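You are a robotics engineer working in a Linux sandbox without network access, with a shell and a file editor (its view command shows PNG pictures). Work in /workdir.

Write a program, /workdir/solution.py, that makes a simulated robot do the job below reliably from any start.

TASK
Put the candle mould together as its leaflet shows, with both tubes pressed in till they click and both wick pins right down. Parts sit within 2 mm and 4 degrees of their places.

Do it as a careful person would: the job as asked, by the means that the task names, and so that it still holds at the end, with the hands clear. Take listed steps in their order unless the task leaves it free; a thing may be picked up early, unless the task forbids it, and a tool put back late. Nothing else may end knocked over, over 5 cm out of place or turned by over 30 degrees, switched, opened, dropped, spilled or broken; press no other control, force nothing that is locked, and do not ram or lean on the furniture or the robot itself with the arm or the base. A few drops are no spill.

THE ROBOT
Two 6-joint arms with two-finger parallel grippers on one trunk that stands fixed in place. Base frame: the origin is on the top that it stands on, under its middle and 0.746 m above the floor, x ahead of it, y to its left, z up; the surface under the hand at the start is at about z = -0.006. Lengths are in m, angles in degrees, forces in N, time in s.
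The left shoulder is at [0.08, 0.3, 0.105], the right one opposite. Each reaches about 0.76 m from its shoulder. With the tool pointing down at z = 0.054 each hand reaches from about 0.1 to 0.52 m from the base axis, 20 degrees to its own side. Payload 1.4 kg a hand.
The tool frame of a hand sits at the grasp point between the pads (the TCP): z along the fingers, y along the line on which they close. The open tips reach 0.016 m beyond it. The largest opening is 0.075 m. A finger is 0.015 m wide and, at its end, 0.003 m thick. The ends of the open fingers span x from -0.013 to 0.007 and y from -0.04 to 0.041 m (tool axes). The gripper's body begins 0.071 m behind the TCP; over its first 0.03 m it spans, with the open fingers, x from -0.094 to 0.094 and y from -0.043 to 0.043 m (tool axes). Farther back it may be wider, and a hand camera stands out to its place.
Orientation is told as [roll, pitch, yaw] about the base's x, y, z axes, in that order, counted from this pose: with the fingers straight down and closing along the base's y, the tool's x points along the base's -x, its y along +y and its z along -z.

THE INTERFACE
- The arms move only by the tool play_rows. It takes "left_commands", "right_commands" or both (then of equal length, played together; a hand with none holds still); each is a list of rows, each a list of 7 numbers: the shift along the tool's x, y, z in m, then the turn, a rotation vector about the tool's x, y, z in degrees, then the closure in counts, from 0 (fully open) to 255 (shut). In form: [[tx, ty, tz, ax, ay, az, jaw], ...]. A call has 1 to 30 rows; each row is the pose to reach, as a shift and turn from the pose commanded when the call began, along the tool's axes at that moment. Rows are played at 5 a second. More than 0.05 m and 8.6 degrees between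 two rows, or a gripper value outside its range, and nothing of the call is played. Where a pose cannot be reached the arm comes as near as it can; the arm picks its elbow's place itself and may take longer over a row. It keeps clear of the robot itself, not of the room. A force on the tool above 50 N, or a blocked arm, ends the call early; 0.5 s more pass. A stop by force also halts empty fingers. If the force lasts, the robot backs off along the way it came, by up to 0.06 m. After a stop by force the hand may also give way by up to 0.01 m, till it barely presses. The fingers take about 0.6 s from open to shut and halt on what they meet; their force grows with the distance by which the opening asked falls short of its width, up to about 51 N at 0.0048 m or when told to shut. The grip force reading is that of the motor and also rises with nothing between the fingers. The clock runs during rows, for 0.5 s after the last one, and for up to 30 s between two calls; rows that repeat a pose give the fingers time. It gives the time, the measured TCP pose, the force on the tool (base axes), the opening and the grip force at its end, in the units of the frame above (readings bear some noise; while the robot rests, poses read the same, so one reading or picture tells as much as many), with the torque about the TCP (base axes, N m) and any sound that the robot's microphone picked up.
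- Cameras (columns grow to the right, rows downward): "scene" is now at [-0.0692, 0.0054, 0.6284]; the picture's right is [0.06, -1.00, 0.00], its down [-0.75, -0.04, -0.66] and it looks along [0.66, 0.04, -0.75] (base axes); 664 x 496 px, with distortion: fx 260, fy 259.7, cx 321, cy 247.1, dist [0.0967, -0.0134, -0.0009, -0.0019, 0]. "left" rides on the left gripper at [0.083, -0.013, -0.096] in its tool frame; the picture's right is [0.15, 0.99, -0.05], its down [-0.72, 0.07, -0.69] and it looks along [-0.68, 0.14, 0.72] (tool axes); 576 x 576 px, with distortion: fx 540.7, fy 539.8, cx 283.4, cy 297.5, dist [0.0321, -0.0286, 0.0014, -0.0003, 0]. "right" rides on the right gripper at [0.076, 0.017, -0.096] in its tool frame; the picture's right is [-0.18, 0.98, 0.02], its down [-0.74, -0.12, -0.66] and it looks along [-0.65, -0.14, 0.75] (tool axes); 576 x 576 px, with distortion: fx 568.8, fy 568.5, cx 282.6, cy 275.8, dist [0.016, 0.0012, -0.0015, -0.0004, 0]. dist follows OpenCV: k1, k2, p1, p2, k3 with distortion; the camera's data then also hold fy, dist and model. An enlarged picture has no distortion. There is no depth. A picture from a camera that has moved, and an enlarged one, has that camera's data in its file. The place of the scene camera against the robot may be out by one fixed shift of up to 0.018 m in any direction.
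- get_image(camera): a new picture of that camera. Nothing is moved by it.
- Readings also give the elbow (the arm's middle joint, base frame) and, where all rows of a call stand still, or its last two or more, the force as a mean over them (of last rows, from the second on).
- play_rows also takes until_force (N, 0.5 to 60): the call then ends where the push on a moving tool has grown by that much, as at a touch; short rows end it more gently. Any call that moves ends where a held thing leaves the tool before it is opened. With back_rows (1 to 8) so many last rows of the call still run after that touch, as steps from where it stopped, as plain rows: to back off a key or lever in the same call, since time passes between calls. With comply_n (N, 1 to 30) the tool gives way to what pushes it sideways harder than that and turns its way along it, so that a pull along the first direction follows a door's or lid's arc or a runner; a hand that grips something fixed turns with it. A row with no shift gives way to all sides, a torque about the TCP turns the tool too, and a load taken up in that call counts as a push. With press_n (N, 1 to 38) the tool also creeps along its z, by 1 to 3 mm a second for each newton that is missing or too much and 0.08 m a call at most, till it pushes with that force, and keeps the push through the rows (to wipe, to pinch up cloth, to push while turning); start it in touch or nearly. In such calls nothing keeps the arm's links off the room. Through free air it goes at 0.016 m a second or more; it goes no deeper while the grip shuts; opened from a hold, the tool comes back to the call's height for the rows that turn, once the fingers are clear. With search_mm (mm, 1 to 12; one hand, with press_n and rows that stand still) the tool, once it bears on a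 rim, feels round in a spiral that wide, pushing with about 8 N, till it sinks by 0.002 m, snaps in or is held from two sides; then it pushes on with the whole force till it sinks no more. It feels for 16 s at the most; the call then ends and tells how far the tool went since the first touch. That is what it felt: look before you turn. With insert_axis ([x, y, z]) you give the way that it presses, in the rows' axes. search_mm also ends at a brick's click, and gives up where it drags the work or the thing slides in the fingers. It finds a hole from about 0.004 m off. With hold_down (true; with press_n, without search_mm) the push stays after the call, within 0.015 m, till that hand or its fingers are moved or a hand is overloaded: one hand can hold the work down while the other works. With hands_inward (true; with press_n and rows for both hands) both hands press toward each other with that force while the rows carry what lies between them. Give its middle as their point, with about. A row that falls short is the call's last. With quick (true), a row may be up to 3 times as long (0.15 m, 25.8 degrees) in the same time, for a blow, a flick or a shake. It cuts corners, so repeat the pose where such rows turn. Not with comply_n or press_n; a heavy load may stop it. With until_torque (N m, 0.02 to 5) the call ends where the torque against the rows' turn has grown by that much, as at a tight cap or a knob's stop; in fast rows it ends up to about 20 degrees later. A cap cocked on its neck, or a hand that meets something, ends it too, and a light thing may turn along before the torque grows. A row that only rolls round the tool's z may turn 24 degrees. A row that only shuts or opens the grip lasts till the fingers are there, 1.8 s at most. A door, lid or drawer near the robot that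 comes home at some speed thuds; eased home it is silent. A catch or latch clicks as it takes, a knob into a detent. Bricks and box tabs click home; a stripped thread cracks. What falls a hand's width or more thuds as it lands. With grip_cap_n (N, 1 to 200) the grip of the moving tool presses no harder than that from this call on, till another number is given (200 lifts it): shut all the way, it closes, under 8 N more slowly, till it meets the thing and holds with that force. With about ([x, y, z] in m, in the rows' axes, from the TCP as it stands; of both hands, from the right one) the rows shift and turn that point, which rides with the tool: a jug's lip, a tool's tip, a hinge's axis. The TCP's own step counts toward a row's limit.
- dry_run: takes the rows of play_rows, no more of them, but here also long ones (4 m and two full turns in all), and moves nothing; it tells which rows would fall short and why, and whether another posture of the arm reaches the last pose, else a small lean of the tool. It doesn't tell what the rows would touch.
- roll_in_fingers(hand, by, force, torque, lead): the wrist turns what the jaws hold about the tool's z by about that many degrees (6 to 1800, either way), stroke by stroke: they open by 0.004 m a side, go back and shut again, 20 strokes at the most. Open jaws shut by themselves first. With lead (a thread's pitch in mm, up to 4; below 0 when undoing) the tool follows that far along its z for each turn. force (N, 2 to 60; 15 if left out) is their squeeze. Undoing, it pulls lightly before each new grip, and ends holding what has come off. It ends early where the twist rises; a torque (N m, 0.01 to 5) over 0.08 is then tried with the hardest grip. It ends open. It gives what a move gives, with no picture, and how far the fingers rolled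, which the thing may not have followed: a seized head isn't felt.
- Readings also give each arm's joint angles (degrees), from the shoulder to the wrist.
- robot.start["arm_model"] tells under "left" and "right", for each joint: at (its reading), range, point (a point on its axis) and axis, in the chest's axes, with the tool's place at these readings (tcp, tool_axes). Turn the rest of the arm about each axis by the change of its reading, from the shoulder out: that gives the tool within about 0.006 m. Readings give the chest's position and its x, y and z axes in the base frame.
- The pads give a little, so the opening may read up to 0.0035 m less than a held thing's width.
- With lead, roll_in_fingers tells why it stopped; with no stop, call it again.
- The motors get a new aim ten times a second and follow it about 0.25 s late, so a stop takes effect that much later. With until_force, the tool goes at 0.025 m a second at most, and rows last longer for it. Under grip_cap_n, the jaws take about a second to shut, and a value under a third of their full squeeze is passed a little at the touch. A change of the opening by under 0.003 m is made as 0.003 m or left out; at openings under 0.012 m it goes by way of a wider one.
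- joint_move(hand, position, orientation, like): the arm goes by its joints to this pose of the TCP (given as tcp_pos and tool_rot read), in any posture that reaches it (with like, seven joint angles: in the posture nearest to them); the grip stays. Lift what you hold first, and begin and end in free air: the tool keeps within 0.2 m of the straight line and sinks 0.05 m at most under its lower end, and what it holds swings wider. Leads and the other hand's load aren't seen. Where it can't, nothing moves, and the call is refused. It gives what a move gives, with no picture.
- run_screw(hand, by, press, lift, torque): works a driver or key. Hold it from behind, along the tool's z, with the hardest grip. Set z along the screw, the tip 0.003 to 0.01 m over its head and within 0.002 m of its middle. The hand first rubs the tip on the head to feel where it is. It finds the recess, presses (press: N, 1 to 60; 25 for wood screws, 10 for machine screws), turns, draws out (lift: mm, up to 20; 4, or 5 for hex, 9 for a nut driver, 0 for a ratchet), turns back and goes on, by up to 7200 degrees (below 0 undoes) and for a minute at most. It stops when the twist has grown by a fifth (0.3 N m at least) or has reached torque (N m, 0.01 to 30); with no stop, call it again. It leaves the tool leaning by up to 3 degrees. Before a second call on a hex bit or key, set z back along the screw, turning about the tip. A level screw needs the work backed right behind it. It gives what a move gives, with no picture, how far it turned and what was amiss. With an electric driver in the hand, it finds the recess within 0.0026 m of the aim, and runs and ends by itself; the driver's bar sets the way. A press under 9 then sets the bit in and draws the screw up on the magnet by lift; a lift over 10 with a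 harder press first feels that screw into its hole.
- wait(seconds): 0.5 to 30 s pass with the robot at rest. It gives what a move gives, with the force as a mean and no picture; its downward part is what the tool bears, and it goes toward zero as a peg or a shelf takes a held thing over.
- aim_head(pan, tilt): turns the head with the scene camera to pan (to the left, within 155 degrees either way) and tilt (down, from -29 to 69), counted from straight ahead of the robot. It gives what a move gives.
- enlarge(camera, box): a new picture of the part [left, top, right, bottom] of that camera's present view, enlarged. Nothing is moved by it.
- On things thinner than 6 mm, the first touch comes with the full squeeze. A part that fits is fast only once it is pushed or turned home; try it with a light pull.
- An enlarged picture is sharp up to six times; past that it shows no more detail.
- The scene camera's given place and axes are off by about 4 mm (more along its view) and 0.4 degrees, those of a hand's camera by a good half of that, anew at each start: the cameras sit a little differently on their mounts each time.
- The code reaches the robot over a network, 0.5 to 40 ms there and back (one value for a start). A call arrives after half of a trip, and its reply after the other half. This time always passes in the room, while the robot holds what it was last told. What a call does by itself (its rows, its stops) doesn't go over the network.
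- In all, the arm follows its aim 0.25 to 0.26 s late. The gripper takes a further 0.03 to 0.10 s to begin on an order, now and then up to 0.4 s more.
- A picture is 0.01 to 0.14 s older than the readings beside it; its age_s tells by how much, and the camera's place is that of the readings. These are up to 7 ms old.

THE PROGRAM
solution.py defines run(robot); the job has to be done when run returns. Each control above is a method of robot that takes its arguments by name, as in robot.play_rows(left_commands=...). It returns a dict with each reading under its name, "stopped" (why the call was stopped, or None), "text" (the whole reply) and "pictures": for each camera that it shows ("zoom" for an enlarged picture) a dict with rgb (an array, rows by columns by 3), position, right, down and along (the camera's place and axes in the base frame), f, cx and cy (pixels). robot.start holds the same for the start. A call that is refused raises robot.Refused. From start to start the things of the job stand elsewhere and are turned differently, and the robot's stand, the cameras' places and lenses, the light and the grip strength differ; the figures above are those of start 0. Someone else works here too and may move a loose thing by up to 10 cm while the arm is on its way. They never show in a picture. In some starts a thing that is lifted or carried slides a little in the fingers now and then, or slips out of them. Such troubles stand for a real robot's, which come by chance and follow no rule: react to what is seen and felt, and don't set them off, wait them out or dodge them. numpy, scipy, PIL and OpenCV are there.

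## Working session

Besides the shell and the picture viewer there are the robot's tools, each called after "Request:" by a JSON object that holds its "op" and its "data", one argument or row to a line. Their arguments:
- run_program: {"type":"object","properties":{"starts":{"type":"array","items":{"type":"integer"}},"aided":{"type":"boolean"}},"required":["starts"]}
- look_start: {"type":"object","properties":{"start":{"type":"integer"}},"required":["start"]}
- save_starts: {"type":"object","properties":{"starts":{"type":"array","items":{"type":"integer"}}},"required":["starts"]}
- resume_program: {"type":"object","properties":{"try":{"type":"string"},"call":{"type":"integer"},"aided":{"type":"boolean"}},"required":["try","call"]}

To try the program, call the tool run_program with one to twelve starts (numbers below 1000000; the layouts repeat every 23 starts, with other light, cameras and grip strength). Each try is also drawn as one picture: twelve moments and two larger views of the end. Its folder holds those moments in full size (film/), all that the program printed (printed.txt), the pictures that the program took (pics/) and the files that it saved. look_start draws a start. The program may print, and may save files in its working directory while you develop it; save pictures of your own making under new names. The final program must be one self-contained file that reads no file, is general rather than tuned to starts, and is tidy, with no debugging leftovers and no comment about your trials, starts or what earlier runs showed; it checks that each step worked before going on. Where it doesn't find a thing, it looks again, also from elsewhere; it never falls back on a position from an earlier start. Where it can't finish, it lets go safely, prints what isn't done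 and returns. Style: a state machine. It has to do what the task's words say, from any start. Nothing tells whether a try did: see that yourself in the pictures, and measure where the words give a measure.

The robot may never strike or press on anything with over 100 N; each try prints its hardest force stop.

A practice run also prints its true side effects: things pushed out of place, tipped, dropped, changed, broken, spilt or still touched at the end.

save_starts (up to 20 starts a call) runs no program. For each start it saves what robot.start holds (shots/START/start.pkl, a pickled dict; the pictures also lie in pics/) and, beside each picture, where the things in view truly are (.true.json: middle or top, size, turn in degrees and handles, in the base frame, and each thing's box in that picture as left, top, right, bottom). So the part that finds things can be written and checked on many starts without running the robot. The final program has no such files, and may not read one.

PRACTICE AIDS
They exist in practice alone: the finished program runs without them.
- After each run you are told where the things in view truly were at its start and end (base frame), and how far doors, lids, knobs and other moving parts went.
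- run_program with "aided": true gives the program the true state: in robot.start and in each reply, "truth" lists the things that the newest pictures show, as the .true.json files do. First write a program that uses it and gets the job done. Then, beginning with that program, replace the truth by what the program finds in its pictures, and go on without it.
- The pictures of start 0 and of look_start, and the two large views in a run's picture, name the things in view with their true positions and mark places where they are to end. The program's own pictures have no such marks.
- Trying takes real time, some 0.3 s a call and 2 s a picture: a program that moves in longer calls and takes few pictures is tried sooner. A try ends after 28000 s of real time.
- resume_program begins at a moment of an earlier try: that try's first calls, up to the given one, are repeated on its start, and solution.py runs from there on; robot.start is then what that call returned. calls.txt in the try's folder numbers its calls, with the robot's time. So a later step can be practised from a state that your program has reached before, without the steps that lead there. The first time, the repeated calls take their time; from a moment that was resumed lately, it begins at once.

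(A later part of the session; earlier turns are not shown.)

View /workdir/v/m0.png

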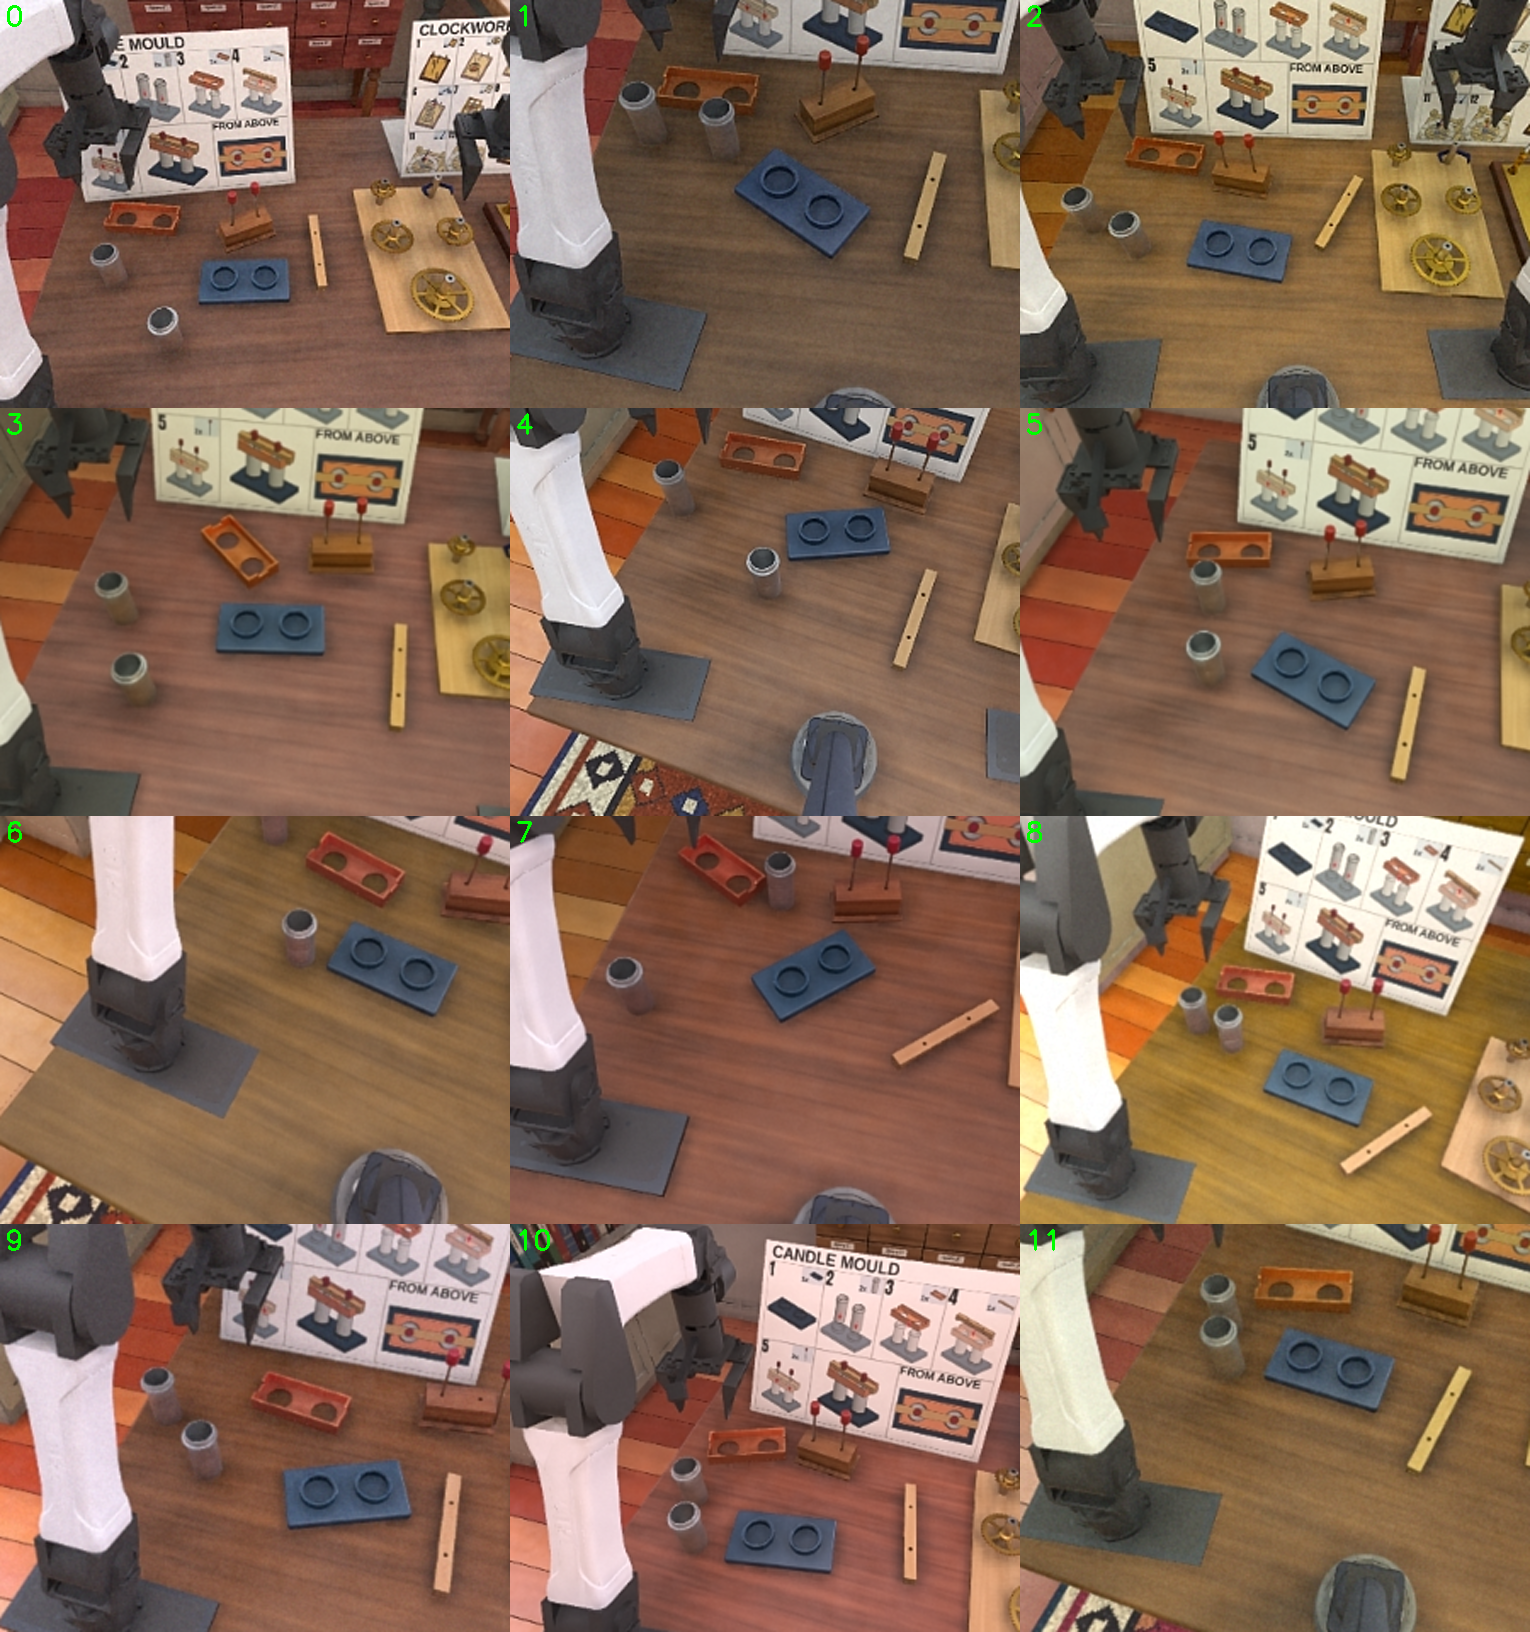

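View /workdir/v/m1.png

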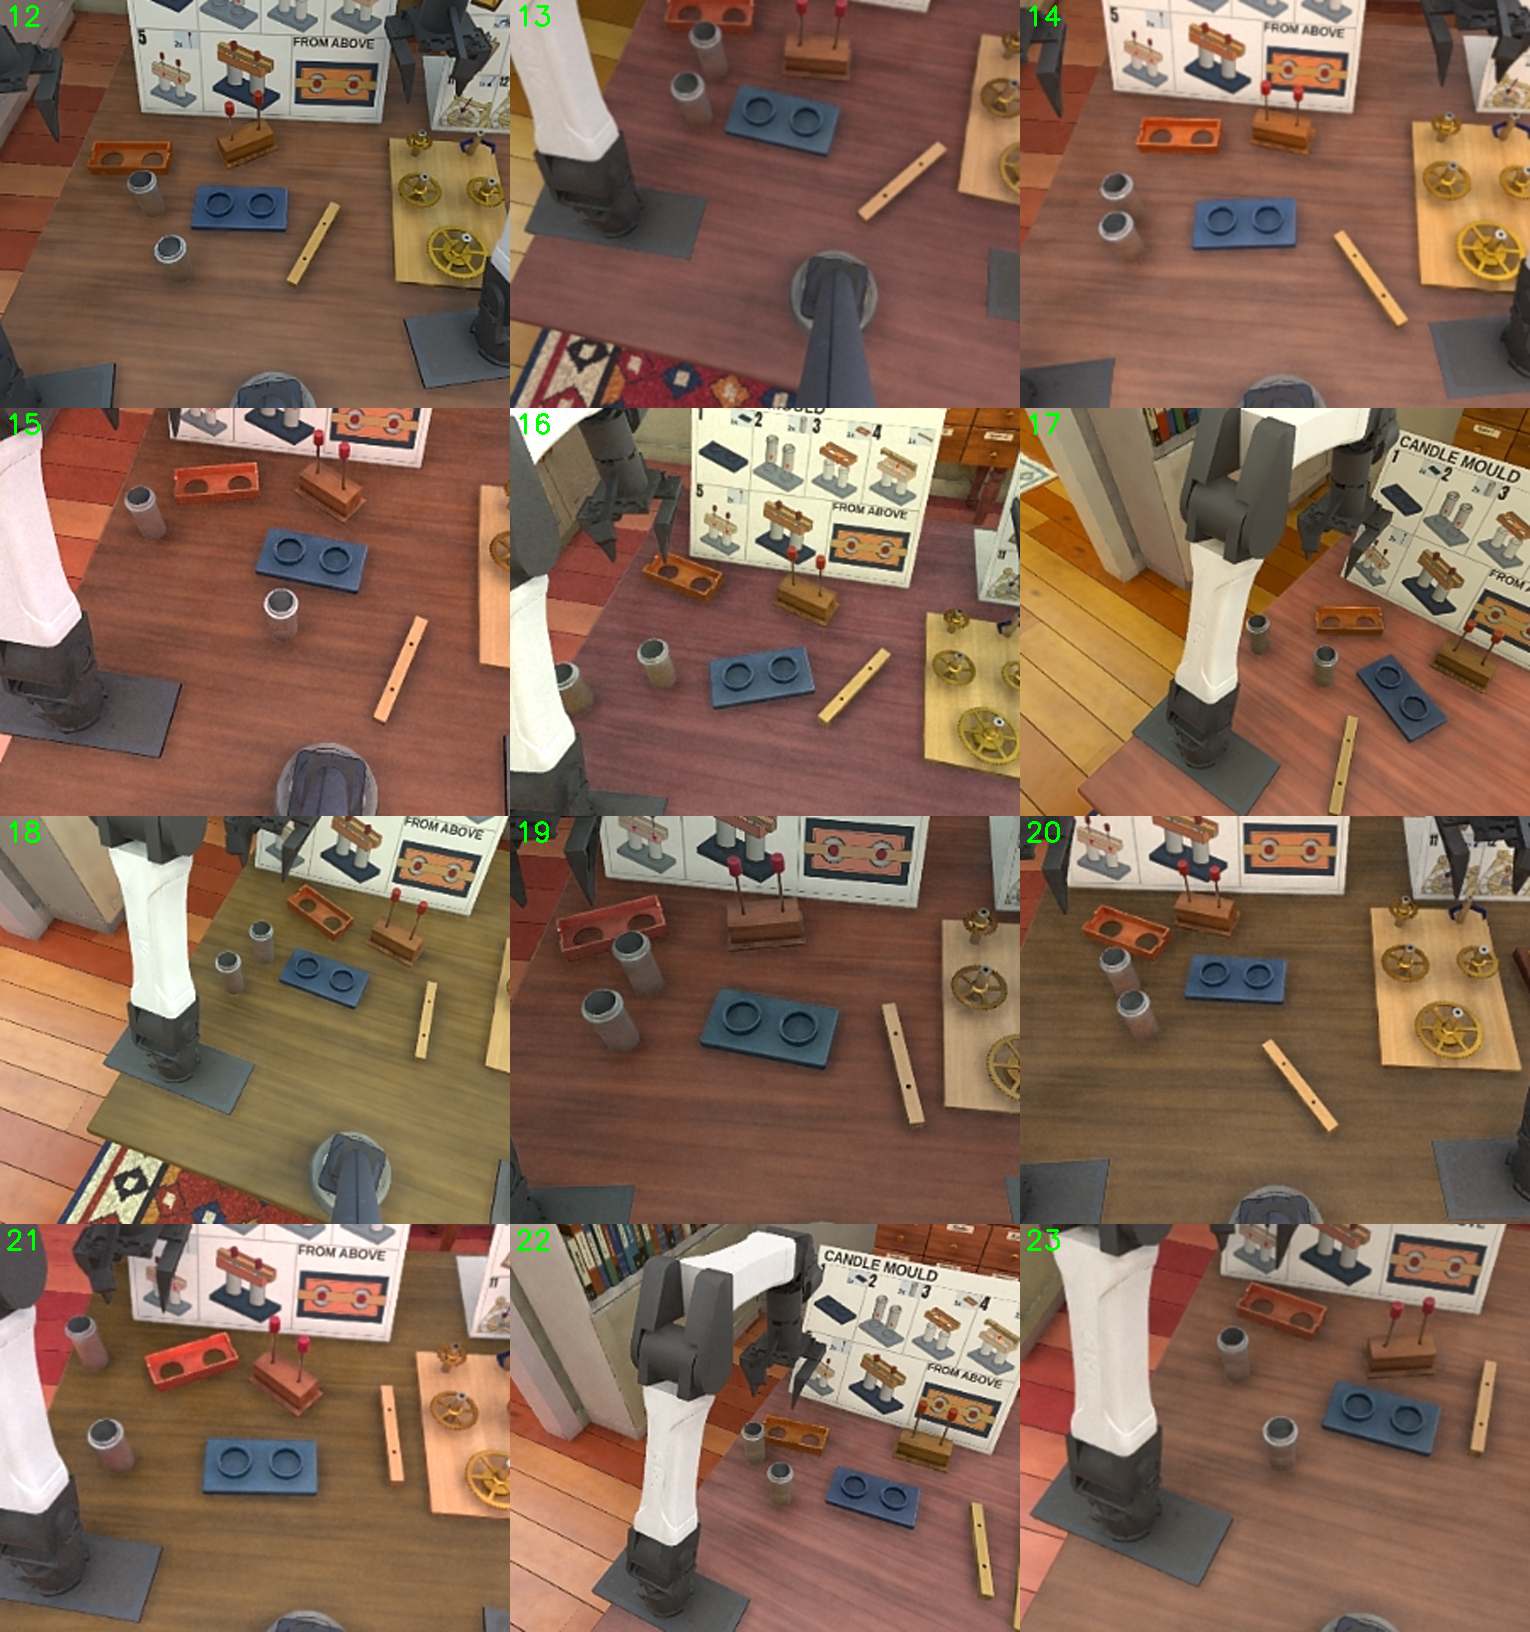

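```bash
cd /workdir; cat > solution.py <<'E'
import numpy as np, cv2, pickle
def run(robot):
    st=robot.start
    tr=st['truth']
    print(tr)
    things=tr['scene'] if isinstance(tr,dict) and 'scene' in tr else tr
    if isinstance(things,dict): things=things['things']
    boxes={'leaf':[225,140,345,250],'foot':[272,272,336,320],'pan':[214,236,276,282],'bridge':[315,254,379,302],'pins':[275,233,339,281],'tube1':[195,262,259,310],'tube2':[225,300,289,348],'l2':[240,200,290,245],'l3':[283,200,335,245],'l1':[225,158,280,205],'l4':[270,156,330,203]}
    for k,b in boxes.items():
        r=robot.enlarge(camera='scene',box=b)
        p=r['pictures']['zoom']
        print(k,{a:(v if a!='rgb' else v.shape) for a,v in p.items()})
        print(r['text'], list(r.keys()))
E
```

```text
(no output)
```

Request:
{"op": "run_program", "data": {
  "starts": [0],
  "aided": true
}}

```text
start 0: the program ran to its end; ended at 0 s after 11 calls; force stops 0; side effects: none; picture: runs/003_start0/film.png
truly, at the start (base frame, m): candle mould foot middle [0.3, 0.073, 0.007], turned -85.0 degrees; copper pouring pan middle [0.413, 0.263, 0.005], turned -92.0 degrees; wooden wick bridge middle [0.364, -0.043, 0.003], turned 6.0 degrees; wick pin middle [0.387, 0.099, 0.056], turned -62.0 degrees; wick pin middle [0.409, 0.062, 0.056], turned -62.0 degrees; tin mould tube middle [0.295, 0.278, 0.032], turned -72.0 degrees; tin mould tube middle [0.196, 0.169, 0.032], turned -89.0 degrees; small wheel middle [0.397, -0.266, 0.034], turned -83.0 degrees; blue steel anchor middle [0.488, -0.253, 0.031], turned -83.0 degrees; peg board middle [0.378, -0.217, 0.01], turned -83.0 degrees; minute wheel middle [0.385, -0.166, 0.034], turned -83.0 degrees; great wheel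 middle [0.287, -0.228, 0.034], turned -83.0 degrees; clock back plate middle [0.384, -0.431, 0.058], turned -83.0 degrees; escape wheel middle [0.477, -0.157, 0.034], turned -83.0 degrees; candle mould leaflet middle [0.575, 0.206, 0.117], turned -79.0 degrees; wick pin block middle [0.399, 0.081, 0.013], turned 28.0 degrees
truly, at the end (base frame, m): candle mould foot middle [0.3, 0.073, 0.007], turned -85.0 degrees; copper pouring pan middle [0.413, 0.263, 0.005], turned -92.0 degrees; wooden wick bridge middle [0.364, -0.043, 0.003], turned 6.0 degrees; wick pin middle [0.387, 0.099, 0.056], turned -62.0 degrees; wick pin middle [0.409, 0.062, 0.056], turned -62.0 degrees; tin mould tube middle [0.295, 0.278, 0.032], turned -72.0 degrees; tin mould tube middle [0.196, 0.169, 0.032], turned -89.0 degrees; small wheel middle [0.397, -0.266, 0.034], turned -83.0 degrees; blue steel anchor middle [0.488, -0.253, 0.031], turned -83.0 degrees; peg board middle [0.378, -0.217, 0.01], turned -83.0 degrees; minute wheel middle [0.385, -0.166, 0.034], turned -83.0 degrees; great wheel middle [0.287, -0.228, 0.034], turned -83.0 degrees; clock back plate middle [0.384, -0.431, 0.058], turned -83.0 degrees; escape wheel middle [0.477, -0.157, 0.034], turned -83.0 degrees; candle mould leaflet middle [0.575, 0.206, 0.117], turned -79.0 degrees; wick pin block middle [0.399, 0.081, 0.013], turned 28.0 degrees
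pped', 'text', '10.38 times; it has an f, cx and cy of its own', 'truth', 'pictures']
tube1 {'position': array([-0.0692,  0.0054,  0.6284]), 'right': array([ 0.0593, -0.9982,  0.    ]), 'down': array([-0.7498, -0.0445, -0.6601]), 'along': array([ 0.659 ,  0.0391, -0.7512]), 'f': 2716.2, 'cx': 1294.9, 'cy': -152.7, 'age_s': 0.054, 'rgb': (498, 664, 3)}
10.45 times; it has an f, cx and cy of its own ['stopped', 'text', '10.45 times; it has an f, cx and cy of its own', 'truth', 'pictures']
tube2 {'position': array([-0.0692,  0.0054,  0.6284]), 'right': array([ 0.0593, -0.9982,  0.    ]), 'down': array([-0.7498, -0.0445, -0.6601]), 'along': array([ 0.659 ,  0.0391, -0.7512]), 'f': 2729.1, 'cx': 991.9, 'cy': -547.1, 'age_s': 0.04, 'rgb': (498, 664, 3)}
10.50 times; it has an f, cx and cy of its own ['stopped', 'text', '10.50 times; it has an f, cx and cy of its own', 'truth', 'pictures']
l2 {'position': array([-0.0692,  0.0054,  0.6284]), 'right': array([ 0.0593, -0.9982,  0.    ]), 'down': array([-0.7498, -0.0445, -0.6601]), 'along': array([ 0.659 ,  0.0391, -0.7512]), 'f': 2884.8, 'cx': 947.3, 'cy': 520.5, 'age_s': 0.05, 'rgb': (498, 664, 3)}
11.10 times; it has an f, cx and cy of its own ['stopped', 'text', '11.10 times; it has an f, cx and cy of its own', 'truth', 'pictures']
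l3 {'position': array([-0.0692,  0.0054,  0.6284]), 'right': array([ 0.0593, -0.9982,  0.    ]), 'down': array([-0.7498, -0.0445, -0.6601]), 'along': array([ 0.659 ,  0.0391, -0.7512]), 'f': 2884.8, 'cx': 464.3, 'cy': 521.3, 'age_s': 0.027, 'rgb': (498, 664, 3)}
11.10 times; it has an f, cx and cy of its own ['stopped', 'text', '11.10 times; it has an f, cx and cy of its own', 'truth', 'pictures']
l1 {'position': array([-0.0692,  0.0054,  0.6284]), 'right': array([ 0.0593, -0.9982,  0.    ]), 'down': array([-0.7498, -0.0445, -0.6601]), 'along': array([ 0.659 ,  0.0391, -0.7512]), 'f': 2782.1, 'cx': 1052.7, 'cy': 941.1, 'age_s': 0.037, 'rgb': (498, 664, 3)}
10.70 times; it has an f, cx and cy of its own ['stopped', 'text', '10.70 times; it has an f, cx and cy of its own', 'truth', 'pictures']
l4 {'position': array([-0.0692,  0.0054,  0.6284]), 'right': array([ 0.0593, -0.9982,  0.    ]), 'down': array([-0.7498, -0.0445, -0.6601]), 'along': array([ 0.659 ,  0.0391, -0.7512]), 'f': 2795.7, 'cx': 555.8, 'cy': 969.2, 'age_s': 0.023, 'rgb': (498, 664, 3)}
10.75 times; it has an f, cx and cy of its own ['stopped', 'text', '10.75 times; it has an f, cx and cy of its own', 'truth', 'pictures']
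```

```bash
cd /workdir; ls -R runs/003_start0; head -c 1500 runs/003_start0/printed.txt; cat > tile.py <<'E'
import sys,cv2,numpy as np
out=sys.argv[1]; n=int(sys.argv[2]); sc=float(sys.argv[3]); fs=sys.argv[4:]
ims=[cv2.imread(f) for f in fs]
H=max(i.shape[0] for i in ims);W=max(i.shape[1] for i in ims)
o=[]
for f,i in zip(fs,ims):
    c=np.zeros((H,W,3),np.uint8);c[:i.shape[0],:i.shape[1]]=i
    c=cv2.resize(c,None,fx=sc,fy=sc,interpolation=cv2.INTER_AREA if sc<1 else cv2.INTER_CUBIC)
    cv2.putText(c,'/'.join(f.replace('pics/','').split('/')[-2:])[:-4],(3,14),0,0.5,(0,255,0),1)
    o.append(c)
while len(o)%n:o.append(np.zeros_like(o[0]))
cv2.imwrite(out,np.vstack([np.hstack(o[i:i+n]) for i in range(0,len(o),n)]))
E
python3 tile.py v/a.jpg 3 0.9 runs/003_start0/pics/*zoom*.png
```

```text
runs/003_start0:
calls.txt
film
film.png
pics
printed.txt
solution.py

runs/003_start0/film:
00_0s.png
01_0s.png
02_0s.png
03_0s.png
04_0s.png
05_0s.png
06_0s.png
07_0s.png
08_0s.png
09_0s.png
10_0s.png
11_0s.png

runs/003_start0/pics:
000_left.json
000_left.png
000_right.json
000_right.png
000_scene.json
000_scene.png
001_zoom.json
001_zoom.png
002_zoom.json
002_zoom.png
003_zoom.json
003_zoom.png
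004_zoom.json
004_zoom.png
005_zoom.json
005_zoom.png
006_zoom.json
006_zoom.png
007_zoom.json
007_zoom.png
008_zoom.json
008_zoom.png
009_zoom.json
009_zoom.png
010_zoom.json
010_zoom.png
011_zoom.json
011_zoom.png
[{'name': 'candle mould foot', 'centre': [0.3, 0.073, 0.007], 'size': [0.141, 0.075, 0.024], 'yaw': -85.0, 'tilt': 0, 'foot_top_z': [-0.006, 0.019]}, {'name': 'copper pouring pan', 'centre': [0.413, 0.263, 0.005], 'size': [0.12, 0.053, 0.021], 'yaw': -92.0, 'tilt': 0, 'foot_top_z': [-0.006, 0.015]}, {'name': 'wooden wick bridge', 'centre': [0.364, -0.043, 0.003], 'size': [0.143, 0.015, 0.017], 'yaw': 6.0, 'tilt': 0, 'foot_top_z': [-0.006, 0.011]}, {'name': 'wick pin', 'centre': [0.387, 0.099, 0.056], 'size': [0.014, 0.014, 0.113], 'yaw': -62.0, 'tilt': 3, 'foot_top_z': [-0.001, 0.113]}, {'name': 'wick pin', 'centre': [0.409, 0.062, 0.056], 'size': [0.014, 0.014, 0.113], 'yaw': -62.0, 'tilt': 2, 'foot_top_z': [0.0, 0.113]}, {'name': 'tin mould tube', 'centre': [0.295, 0.278, 0.032], 'size': [0.039, 0.039, 0.076], 'yaw': -72.0, 'tilt': 0, 'foot_top_z': [-0.006, 0.071]}, {'name': 'tin mould tube', 'centre': [0.196, 0.169, 0.032], 'size': [0.039, 0.039, 0.076], 'yaw': -89.0, 'tilt': 0, 'foot_top_z': [-0.006, 0.071]}, {'name': 'small wheel', 'centre': [0.397, -0.266, 0.034], 'size': [0.056, 0.056, 0.058], 'yaw': -83.0, 'tilt': 0, 'foot_top_z': [0.005, 0.063]}, {'name': 'blue steel anchor', 'centre': [0.488, -0.253, 0.031], 'size': [0.054, 0.033, 0.052], 'yaw': -83.0, 'tilt': 0, 'foot_top_z': [0.005, 0.057]}, {'name': 'peg board', 'centre': [0.378, -0.217, 0.01], 'size': [0.183, 0.284, 0.032], 'yaw': -83.0, 'tilt': 0, 'foot_top_z': [-0.006, 0.027]}, {'name': 'minute wheel', 'centre
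```

View /workdir/v/a.jpg

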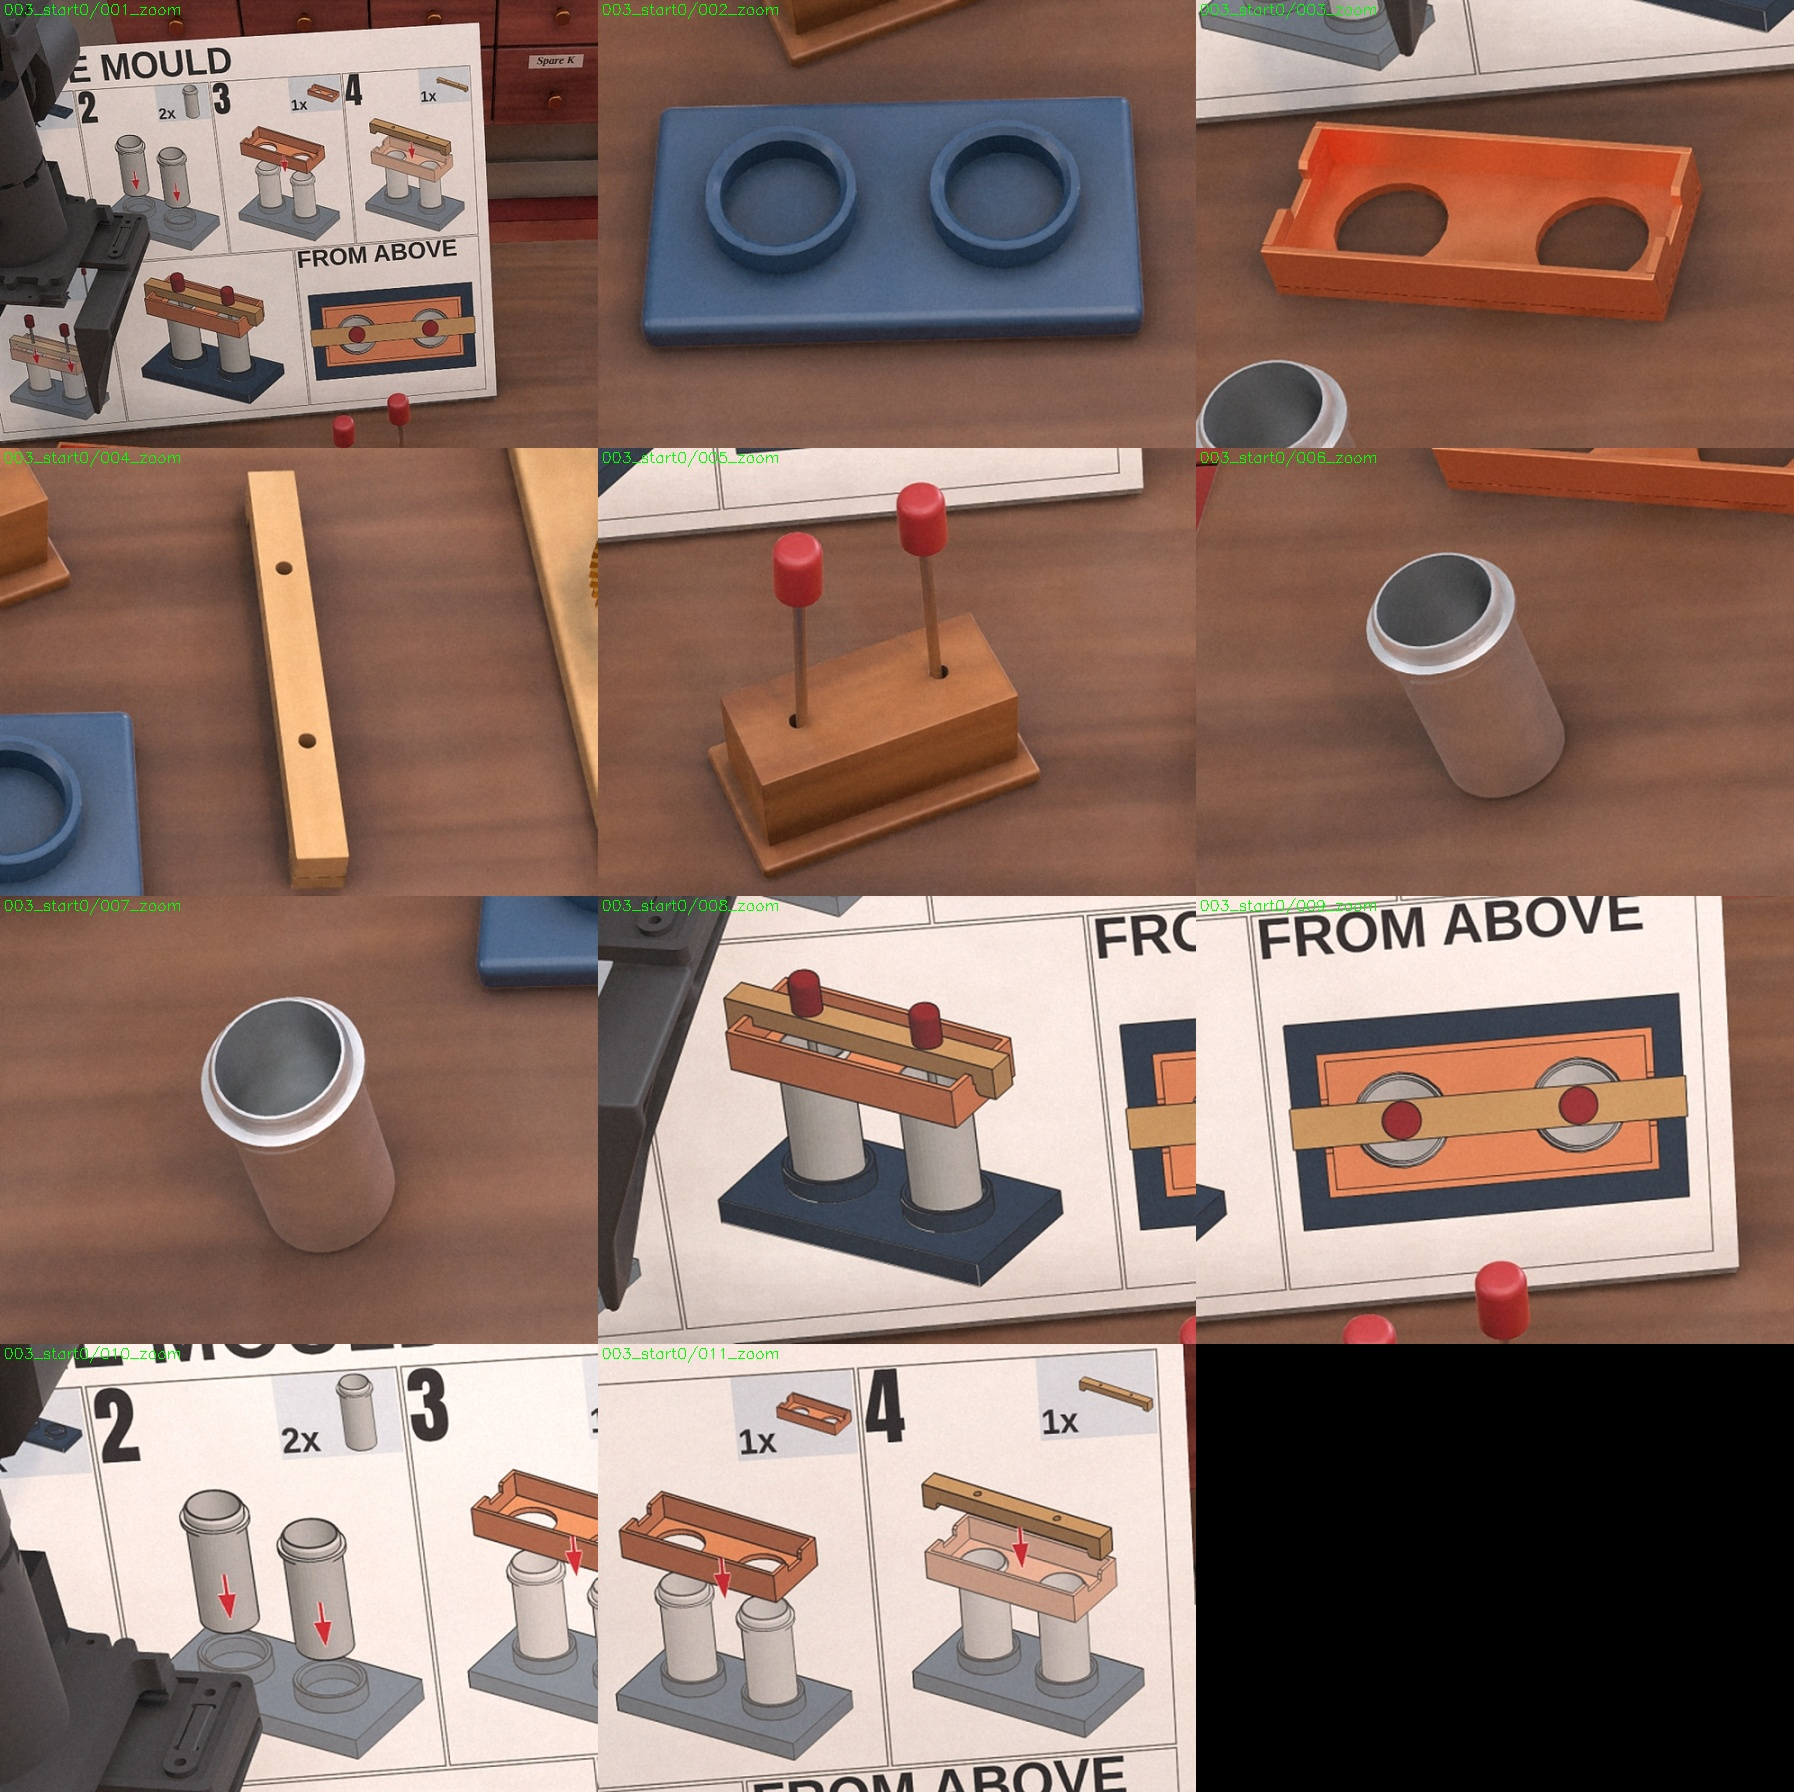

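```bash
cd /workdir; ls; cat > show2.py <<'E'
import json,glob,pickle,numpy as np
for s in range(23):
    T={}
    for s2 in (s,s+23):
      for c in ('scene','left','right'):
        try:d=json.load(open(f'shots/{s2}/pics/000_{c}.true.json'))
        except: continue
        for t in d['things']:
            T.setdefault(t['name'],{})[tuple(t['centre'])]=t
    f=lambda n:' '.join('(%d,%d|%d)'%(t['centre'][0]*1000,t['centre'][1]*1000,t['yaw'] if 'pin'!=n[-3:] else t['tilt']) for t in T.get(n,{}).values())
    ft=list(T['candle mould foot'].values())[0]
    print(s,'L',ft['size'][0],'z',ft['foot_top_z'][0],'F',f('candle mould foot'),'P',f('copper pouring pan'),'B',f('wooden wick bridge'),'T',f('tin mould tube'),'pin',f('wick pin'),'leaf',f('candle mould leaflet'),'peg',f('peg board'))
for s in range(0,40,2):
    st=pickle.load(open(f'shots/{s}/start.pkl','rb'))
    p=st['pictures']['scene'];l=st['pictures']['left']
    print(s,p['position'],p['f'],p['rgb'].shape[:2],st['head pan, tilt'],p.get('model'),np.round(p['dist'][:2],2),'|',l['f'],l['rgb'].shape[:2],st['left_tcp_pos'],np.round(l['position']-st['left_tcp_pos'],3),np.round(l['along'],2))
E
python3 show2.py
```

```text
mont.py
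pics
runs
shots
show.py
solution.py
start0
tile.py
v
0 L 0.141 z -0.006 F (300,73|-85) P (413,263|-92) B (364,-43|6) T (295,278|-72) (196,169|-89) pin (387,99|3) (409,62|2) leaf (575,206|-79) peg (378,-217|-83)
1 L 0.159 z -0.004 F (269,120|-115) P (418,293|-85) B (295,-34|-6) T (329,242|-89) (331,348|-78) pin (403,124|3) (438,84|3) leaf  peg (380,-192|-83)
2 L 0.155 z -0.003 F (233,84|-103) P (431,231|-101) B (298,-82|-31) T (246,249|-94) (294,328|-125) pin (377,113|2) (367,65|2) leaf  peg (289,-233|-95)
3 L 0.144 z -0.005 F (307,62|-86) P (438,125|-137) B (251,-107|-4) T (198,212|-58) (314,266|-126) pin (439,-3|2) (445,-49|2) leaf  peg (356,-238|-90)
4 L 0.159 z -0.003 F (339,50|-75) P (471,198|-92) B (212,-85|-12) T (227,136|-125) (350,306|-83) pin (447,-14|3) (436,-66|3) leaf  peg (305,-271|-100)
5 L 0.146 z -0.001 F (270,39|-115) P (475,189|-83) B (222,-83|-10) T (263,172|-51) (376,195|-116) pin (429,37|3) (440,-6|2) leaf  peg (324,-284|-96)
6 L 0.14 z 0.0 F (258,90|-94) P (376,187|-101) B (256,-73|17) T (232,198|-92) (393,310|-62) pin (386,43|3) (399,2|2) leaf (568,145|-92) peg (308,-232|-98)
7 L 0.144 z -0.009 F (313,90|-47) P (461,251|-121) B (258,-82|-48) T (428,157|-106) (231,294|-96) pin (435,62|2) (448,18|2) leaf  peg (336,-245|-92)
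8 L 0.158 z -0.001 F (260,41|-100) P (439,190|-86) B (193,-71|-43) T (309,198|-109) (332,264|-126) pin (374,29|2) (384,-21|2) leaf  peg (272,-264|-108)
9 L 0.153 z -0.005 F (275,89|-67) P (398,187|-95) B (259,-41|2) T (263,274|-109) (328,362|-65) pin (441,-1|2) (438,-74|5) leaf (592,156|-88) peg (367,-206|-88)
10 L 0.159 z -0.007 F (250,136|-87) P (419,243|-75) B (300,-54|2) T (227,267|-91) (305,297|-56) pin (426,120|2) (414,68|2) leaf  peg (290,-237|-96)
11 L 0.16 z -0.002 F (296,94|-99) P (423,154|-84) B (243,-59|-19) T (281,229|-81) (346,249|-68) pin (444,-14|3) (435,-63|2) leaf  peg (309,-265|-99)
12 L 0.146 z -0.007 F (308,14|-100) P (431,185|-98) B (229,-89|-36) T (217,108|-99) (332,149|-143) pin (422,14|3) (439,-31|3) leaf (594,-58|-102) peg (264,-306|-103)
13 L 0.152 z -0.002 F (236,112|-94) P (398,259|-82) B (170,-68|-38) T (308,231|-81) (224,233|-98) pin (344,105|2) (348,55|2) leaf (569,129|-92) peg (298,-235|-93)
14 L 0.14 z -0.001 F (261,30|-94) P (424,122|-97) B (164,-124|25) T (240,182|-70) (299,187|-101) pin (418,-13|3) (402,-57|3) leaf  peg (266,-300|-101)
15 L 0.14 z -0.007 F (298,62|-94) P (405,219|-75) B (160,-68|-17) T (194,82|-110) (316,291|-116) pin (423,74|3) (402,36|2) leaf (576,121|-90) peg (322,-251|-90)
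16 L 0.15 z -0.004 F (283,99|-73) P (467,265|-110) B (282,-41|-36) T (267,244|-139) (217,350|-73) pin (442,69|2) (425,24|2) (441,69|3) leaf  peg (304,-224|-95)
17 L 0.141 z -0.006 F (303,93|-116) P (391,237|-57) B (154,113|18) T (262,214|-71) (254,343|-143) pin (412,51|3) (413,8|2) leaf (572,110|-93) peg (310,-223|-93)
18 L 0.143 z -0.005 F (294,144|-92) P (426,204|-112) B (274,-39|6) T (299,261|-81) (222,284|-90) pin (417,73|2) (406,27|2) leaf (611,163|-86) peg (366,-223|-88)
19 L 0.152 z -0.001 F (282,58|-103) P (438,268|-70) B (231,-93|7) T (353,214|-73) (272,231|-108) pin (436,96|2) (441,46|2) leaf  peg (302,-238|-96)
20 L 0.139 z -0.002 F (345,43|-97) P (437,207|-116) B (177,-35|33) T (341,197|-82) (271,167|-87) pin (470,111|3) (456,66|3) leaf  peg (327,-244|-95)
21 L 0.149 z -0.006 F (228,93|-81) P (382,227|-57) B (309,-74|9) T (205,280|-115) (364,373|-61) pin (381,103|2) (355,61|2) leaf (560,147|-86) peg (342,-201|-84)
22 L 0.153 z -0.006 F (348,78|-84) P (415,263|-81) B (326,-102|13) T (278,225|-63) (340,309|-67) pin (484,48|2) (487,-3|2) leaf (631,117|-90) peg (358,-245|-91)
0 [-0.0692  0.0054  0.6284] 260.0 (496, 664) [3.4, 48.7] radial [ 0.1  -0.01] | 540.7 (576, 576) [0.3954, 0.296, 0.1223] [-0.081 -0.014  0.098] [ 0.66  0.14 -0.74]
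2 [-0.0752 -0.0029  0.6208] 247.7 (496, 664) [-1.9, 53.7] radial [ 0.1  -0.02] | 506.5 (576, 576) [0.396, 0.2956, 0.115] [-0.079 -0.011  0.097] [ 0.65  0.2  -0.73]
4 [-0.0919  0.0128  0.606 ] 267.7 (496, 664) [10.7, 64.7] radial [ 0.1  -0.01] | 571.8 (576, 576) [0.3956, 0.2955, 0.1149] [-0.077 -0.017  0.097] [ 0.6   0.15 -0.79]
6 [-0.0935  0.03    0.6089] 335.8 (496, 664) [24.3, 62.3] radial [ 0.08 -0.02] | 558.9 (576, 576) [0.3956, 0.2955, 0.1202] [-0.074 -0.017  0.098] [ 0.59  0.1  -0.8 ]
8 [-0.0794  0.019   0.6186] 255.2 (496, 664) [13.2, 55.2] radial [ 0.05 -0.01] | 513.4 (576, 576) [0.3937, 0.2958, 0.1167] [-0.081 -0.021  0.099] [ 0.63  0.07 -0.77]
10 [-0.0689  0.0163  0.6309] 260.0 (496, 664) [10.2, 47.1] radial [ 0.1  -0.02] | 507.5 (576, 576) [0.3967, 0.2962, 0.1148] [-0.075 -0.02   0.1  ] [ 0.68  0.09 -0.72]
12 [-0.0787 -0.0119  0.6177] 268.5 (496, 664) [-8.4, 55.8] radial [ 0.1  -0.03] | 586.5 (576, 576) [0.3977, 0.2955, 0.1136] [-0.081 -0.015  0.101] [ 0.64  0.13 -0.76]
14 [-0.08   -0.0086  0.616 ] 293.2 (496, 664) [-6.2, 57.0] radial [ 0.1  -0.02] | 500.5 (576, 576) [0.3964, 0.2952, 0.1149] [-0.086 -0.014  0.102] [ 0.59  0.11 -0.8 ]
16 [-0.0717  0.0096  0.6256] 277.4 (496, 664) [6.2, 50.5] radial [ 0.09 -0.01] | 490.5 (576, 576) [0.3974, 0.2958, 0.1257] [-0.078 -0.021  0.097] [ 0.65  0.08 -0.76]
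18 [-0.0924  0.0268  0.6088] 244.5 (496, 664) [21.6, 62.4] radial [ 0.05 -0.  ] | 572.6 (576, 576) [0.3952, 0.2961, 0.1085] [-0.077 -0.016  0.102] [ 0.58  0.11 -0.81]
20 [-0.0796 -0.0042  0.6161] 301.6 (496, 664) [-2.9, 56.9] radial [ 0.09 -0.04] | 517.9 (576, 576) [0.3965, 0.2961, 0.1148] [-0.079 -0.02   0.1  ] [ 0.7   0.11 -0.71]
22 [-0.0761  0.0395  0.6312] 243.6 (496, 664) [25.2, 47.0] radial [ 0.07 -0.02] | 468.7 (576, 576) [0.3969, 0.2956, 0.1148] [-0.077 -0.018  0.1  ] [ 0.68  0.13 -0.72]
24 [-0.0936  0.0282  0.6082] 325.5 (496, 664) [23.1, 62.8] radial [ 0.1  -0.01] | 484.3 (576, 576) [0.3961, 0.296, 0.113] [-0.081 -0.015  0.097] [ 0.67  0.07 -0.74]
26 [-0.0749  0.0028  0.6211] 245.1 (496, 664) [1.9, 53.4] radial [ 0.09 -0.01] | 549.9 (576, 576) [0.3967, 0.2952, 0.1154] [-0.083 -0.015  0.101] [ 0.59  0.15 -0.8 ]
28 [-0.0917  0.0224  0.608 ] 257.9 (496, 664) [18.1, 63.0] radial [ 0.08 -0.01] | 541.1 (576, 576) [0.3959, 0.296, 0.1186] [-0.081 -0.02   0.1  ] [ 0.64  0.1  -0.76]
30 [-0.0934  0.0332  0.6102] 318.9 (496, 664) [26.5, 61.3] radial [ 0.06 -0.03] | 493.7 (576, 576) [0.3977, 0.2954, 0.1147] [-0.071 -0.02   0.096] [ 0.68  0.09 -0.73]
32 [-0.0787  0.0187  0.6192] 254.6 (496, 664) [12.9, 54.8] radial [ 0.08 -0.02] | 489.5 (576, 576) [0.3969, 0.296, 0.1189] [-0.079 -0.021  0.098] [ 0.57  0.1  -0.82]
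34 [-0.0811 -0.0077  0.6149] 265.0 (496, 664) [-5.5, 57.8] radial [ 0.1  -0.03] | 540.6 (576, 576) [0.3975, 0.296, 0.1151] [-0.077 -0.014  0.098] [ 0.57  0.09 -0.81]
36 [-0.0848  0.0172  0.6128] 334.8 (496, 664) [12.9, 59.4] radial [ 0.1  -0.02] | 574.0 (576, 576) [0.397, 0.2953, 0.1157] [-0.077 -0.013  0.101] [ 0.62  0.16 -0.77]
38 [-0.0774  0.0179  0.6205] 307.8 (496, 664) [12.2, 53.9] radial [ 0.07 -0.01] | 513.7 (576, 576) [0.3972, 0.2958, 0.1152] [-0.084 -0.015  0.098] [ 0.66  0.07 -0.75]
```

View /workdir/runs/003_start0/film.png

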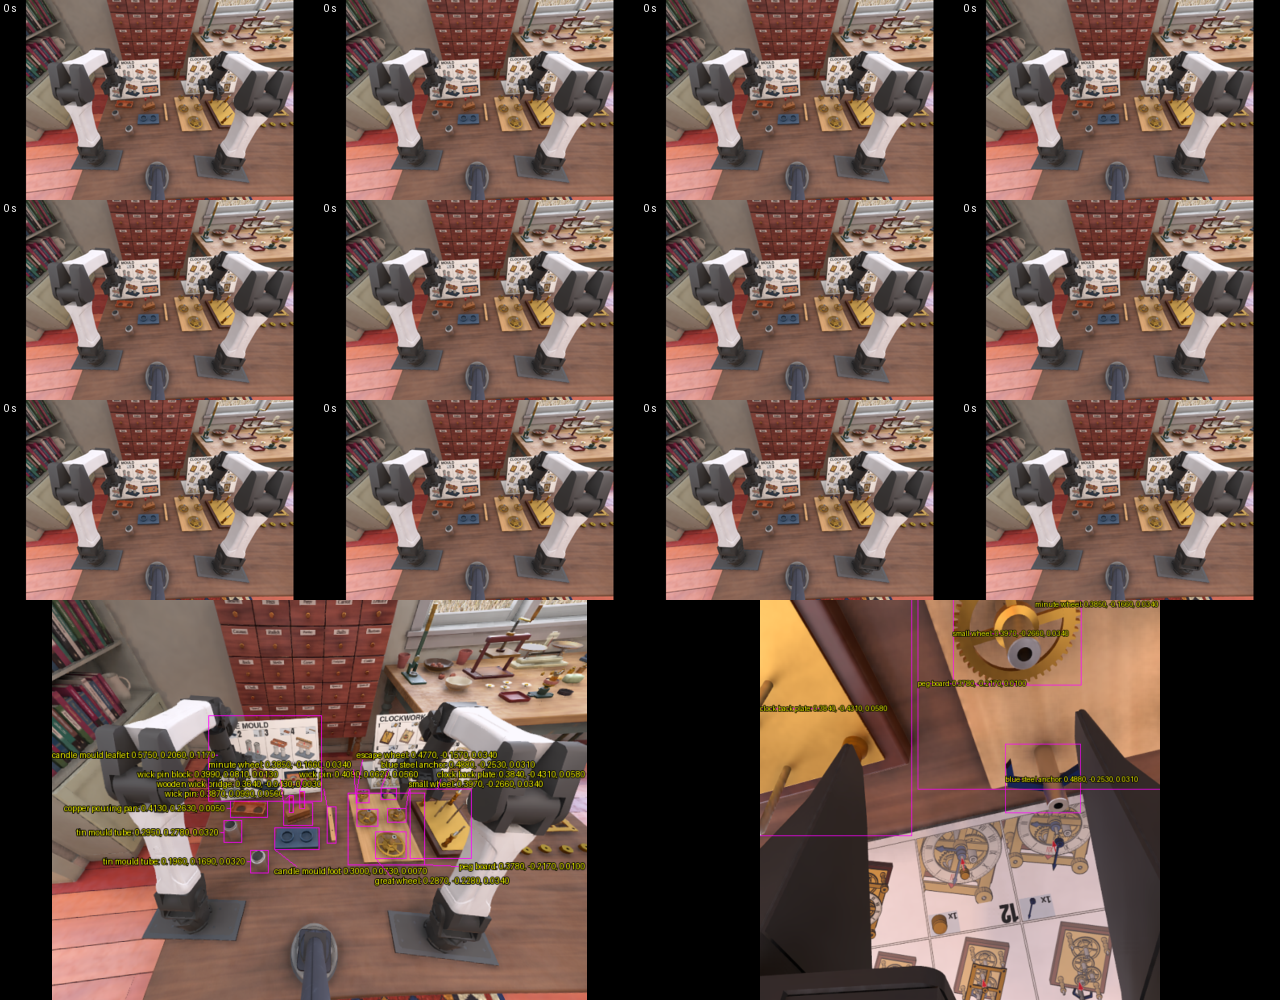

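```bash
cd /workdir; mkdir -p src; cat > src/kin0.py <<'E'
import numpy as np, cv2, pickle, time
from scipy.spatial.transform import Rotation as Rot
DOWN=np.diag([-1.,1.,-1.])
def rot(v): return Rot.from_rotvec(v).as_matrix()
def rvec(R): return Rot.from_matrix(R).as_rotvec()
def pose(R,p):
    T=np.eye(4);T[:3,:3]=R;T[:3,3]=p;return T
def read_pose(r,h): return pose(Rot.from_euler('xyz',r[h+'_tool_rot'],degrees=True).as_matrix()@DOWN,r[h+'_tcp_pos'])
def rpy(R): return Rot.from_matrix(R@DOWN).as_euler('xyz',degrees=True).tolist()
def ori(r,p,y): return Rot.from_euler('xyz',[r,p,y],degrees=True).as_matrix()@DOWN
E
cat src/kin0.py - > solution.py <<'E'
def run(robot):
    def show(tag,r,full=False):
        if full: print('##',tag,r['text'],list(r.keys()), type(r.get('pictures')), list(r.get('pictures',{}).keys()))
        else: print(tag,r['t'],r['left_tcp_pos'],r['left_tool_rot'],r['left_joint angles'],r['left_ft_force'],r['stopped'])
    t=time.time()
    r=robot.dry_run(left_commands=[[0,0,0,0,0,0,0],[0,0,-0.2,0,0,0,0]]);show('dry',r,True);print(time.time()-t);t=time.time()
    r=robot.play_rows(left_commands=[[0,0,0,0,0,0,0]]);show('still',r,True);print(time.time()-t);t=time.time()
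    r=robot.aim_head(pan=10,tilt=55);show('head',r,True);print(time.time()-t);t=time.time()
    r=robot.joint_move(hand='left',position=[0.30,0.12,0.19],orientation=[0,-25,-35]);show('jm',r,True);print(time.time()-t);t=time.time()
    r=robot.wait(seconds=1);show('wait',r)
    for ax in range(3):
        for sgn,n in ((1,6),(-1,12),(1,6)):
            for i in range(n):
                row=[0]*7;row[ax]=0.001*sgn
                r=robot.play_rows(left_commands=[row]);show(f'ax{ax} {sgn}',r)
    print(time.time()-t)
E
```

```text
(no output)
```

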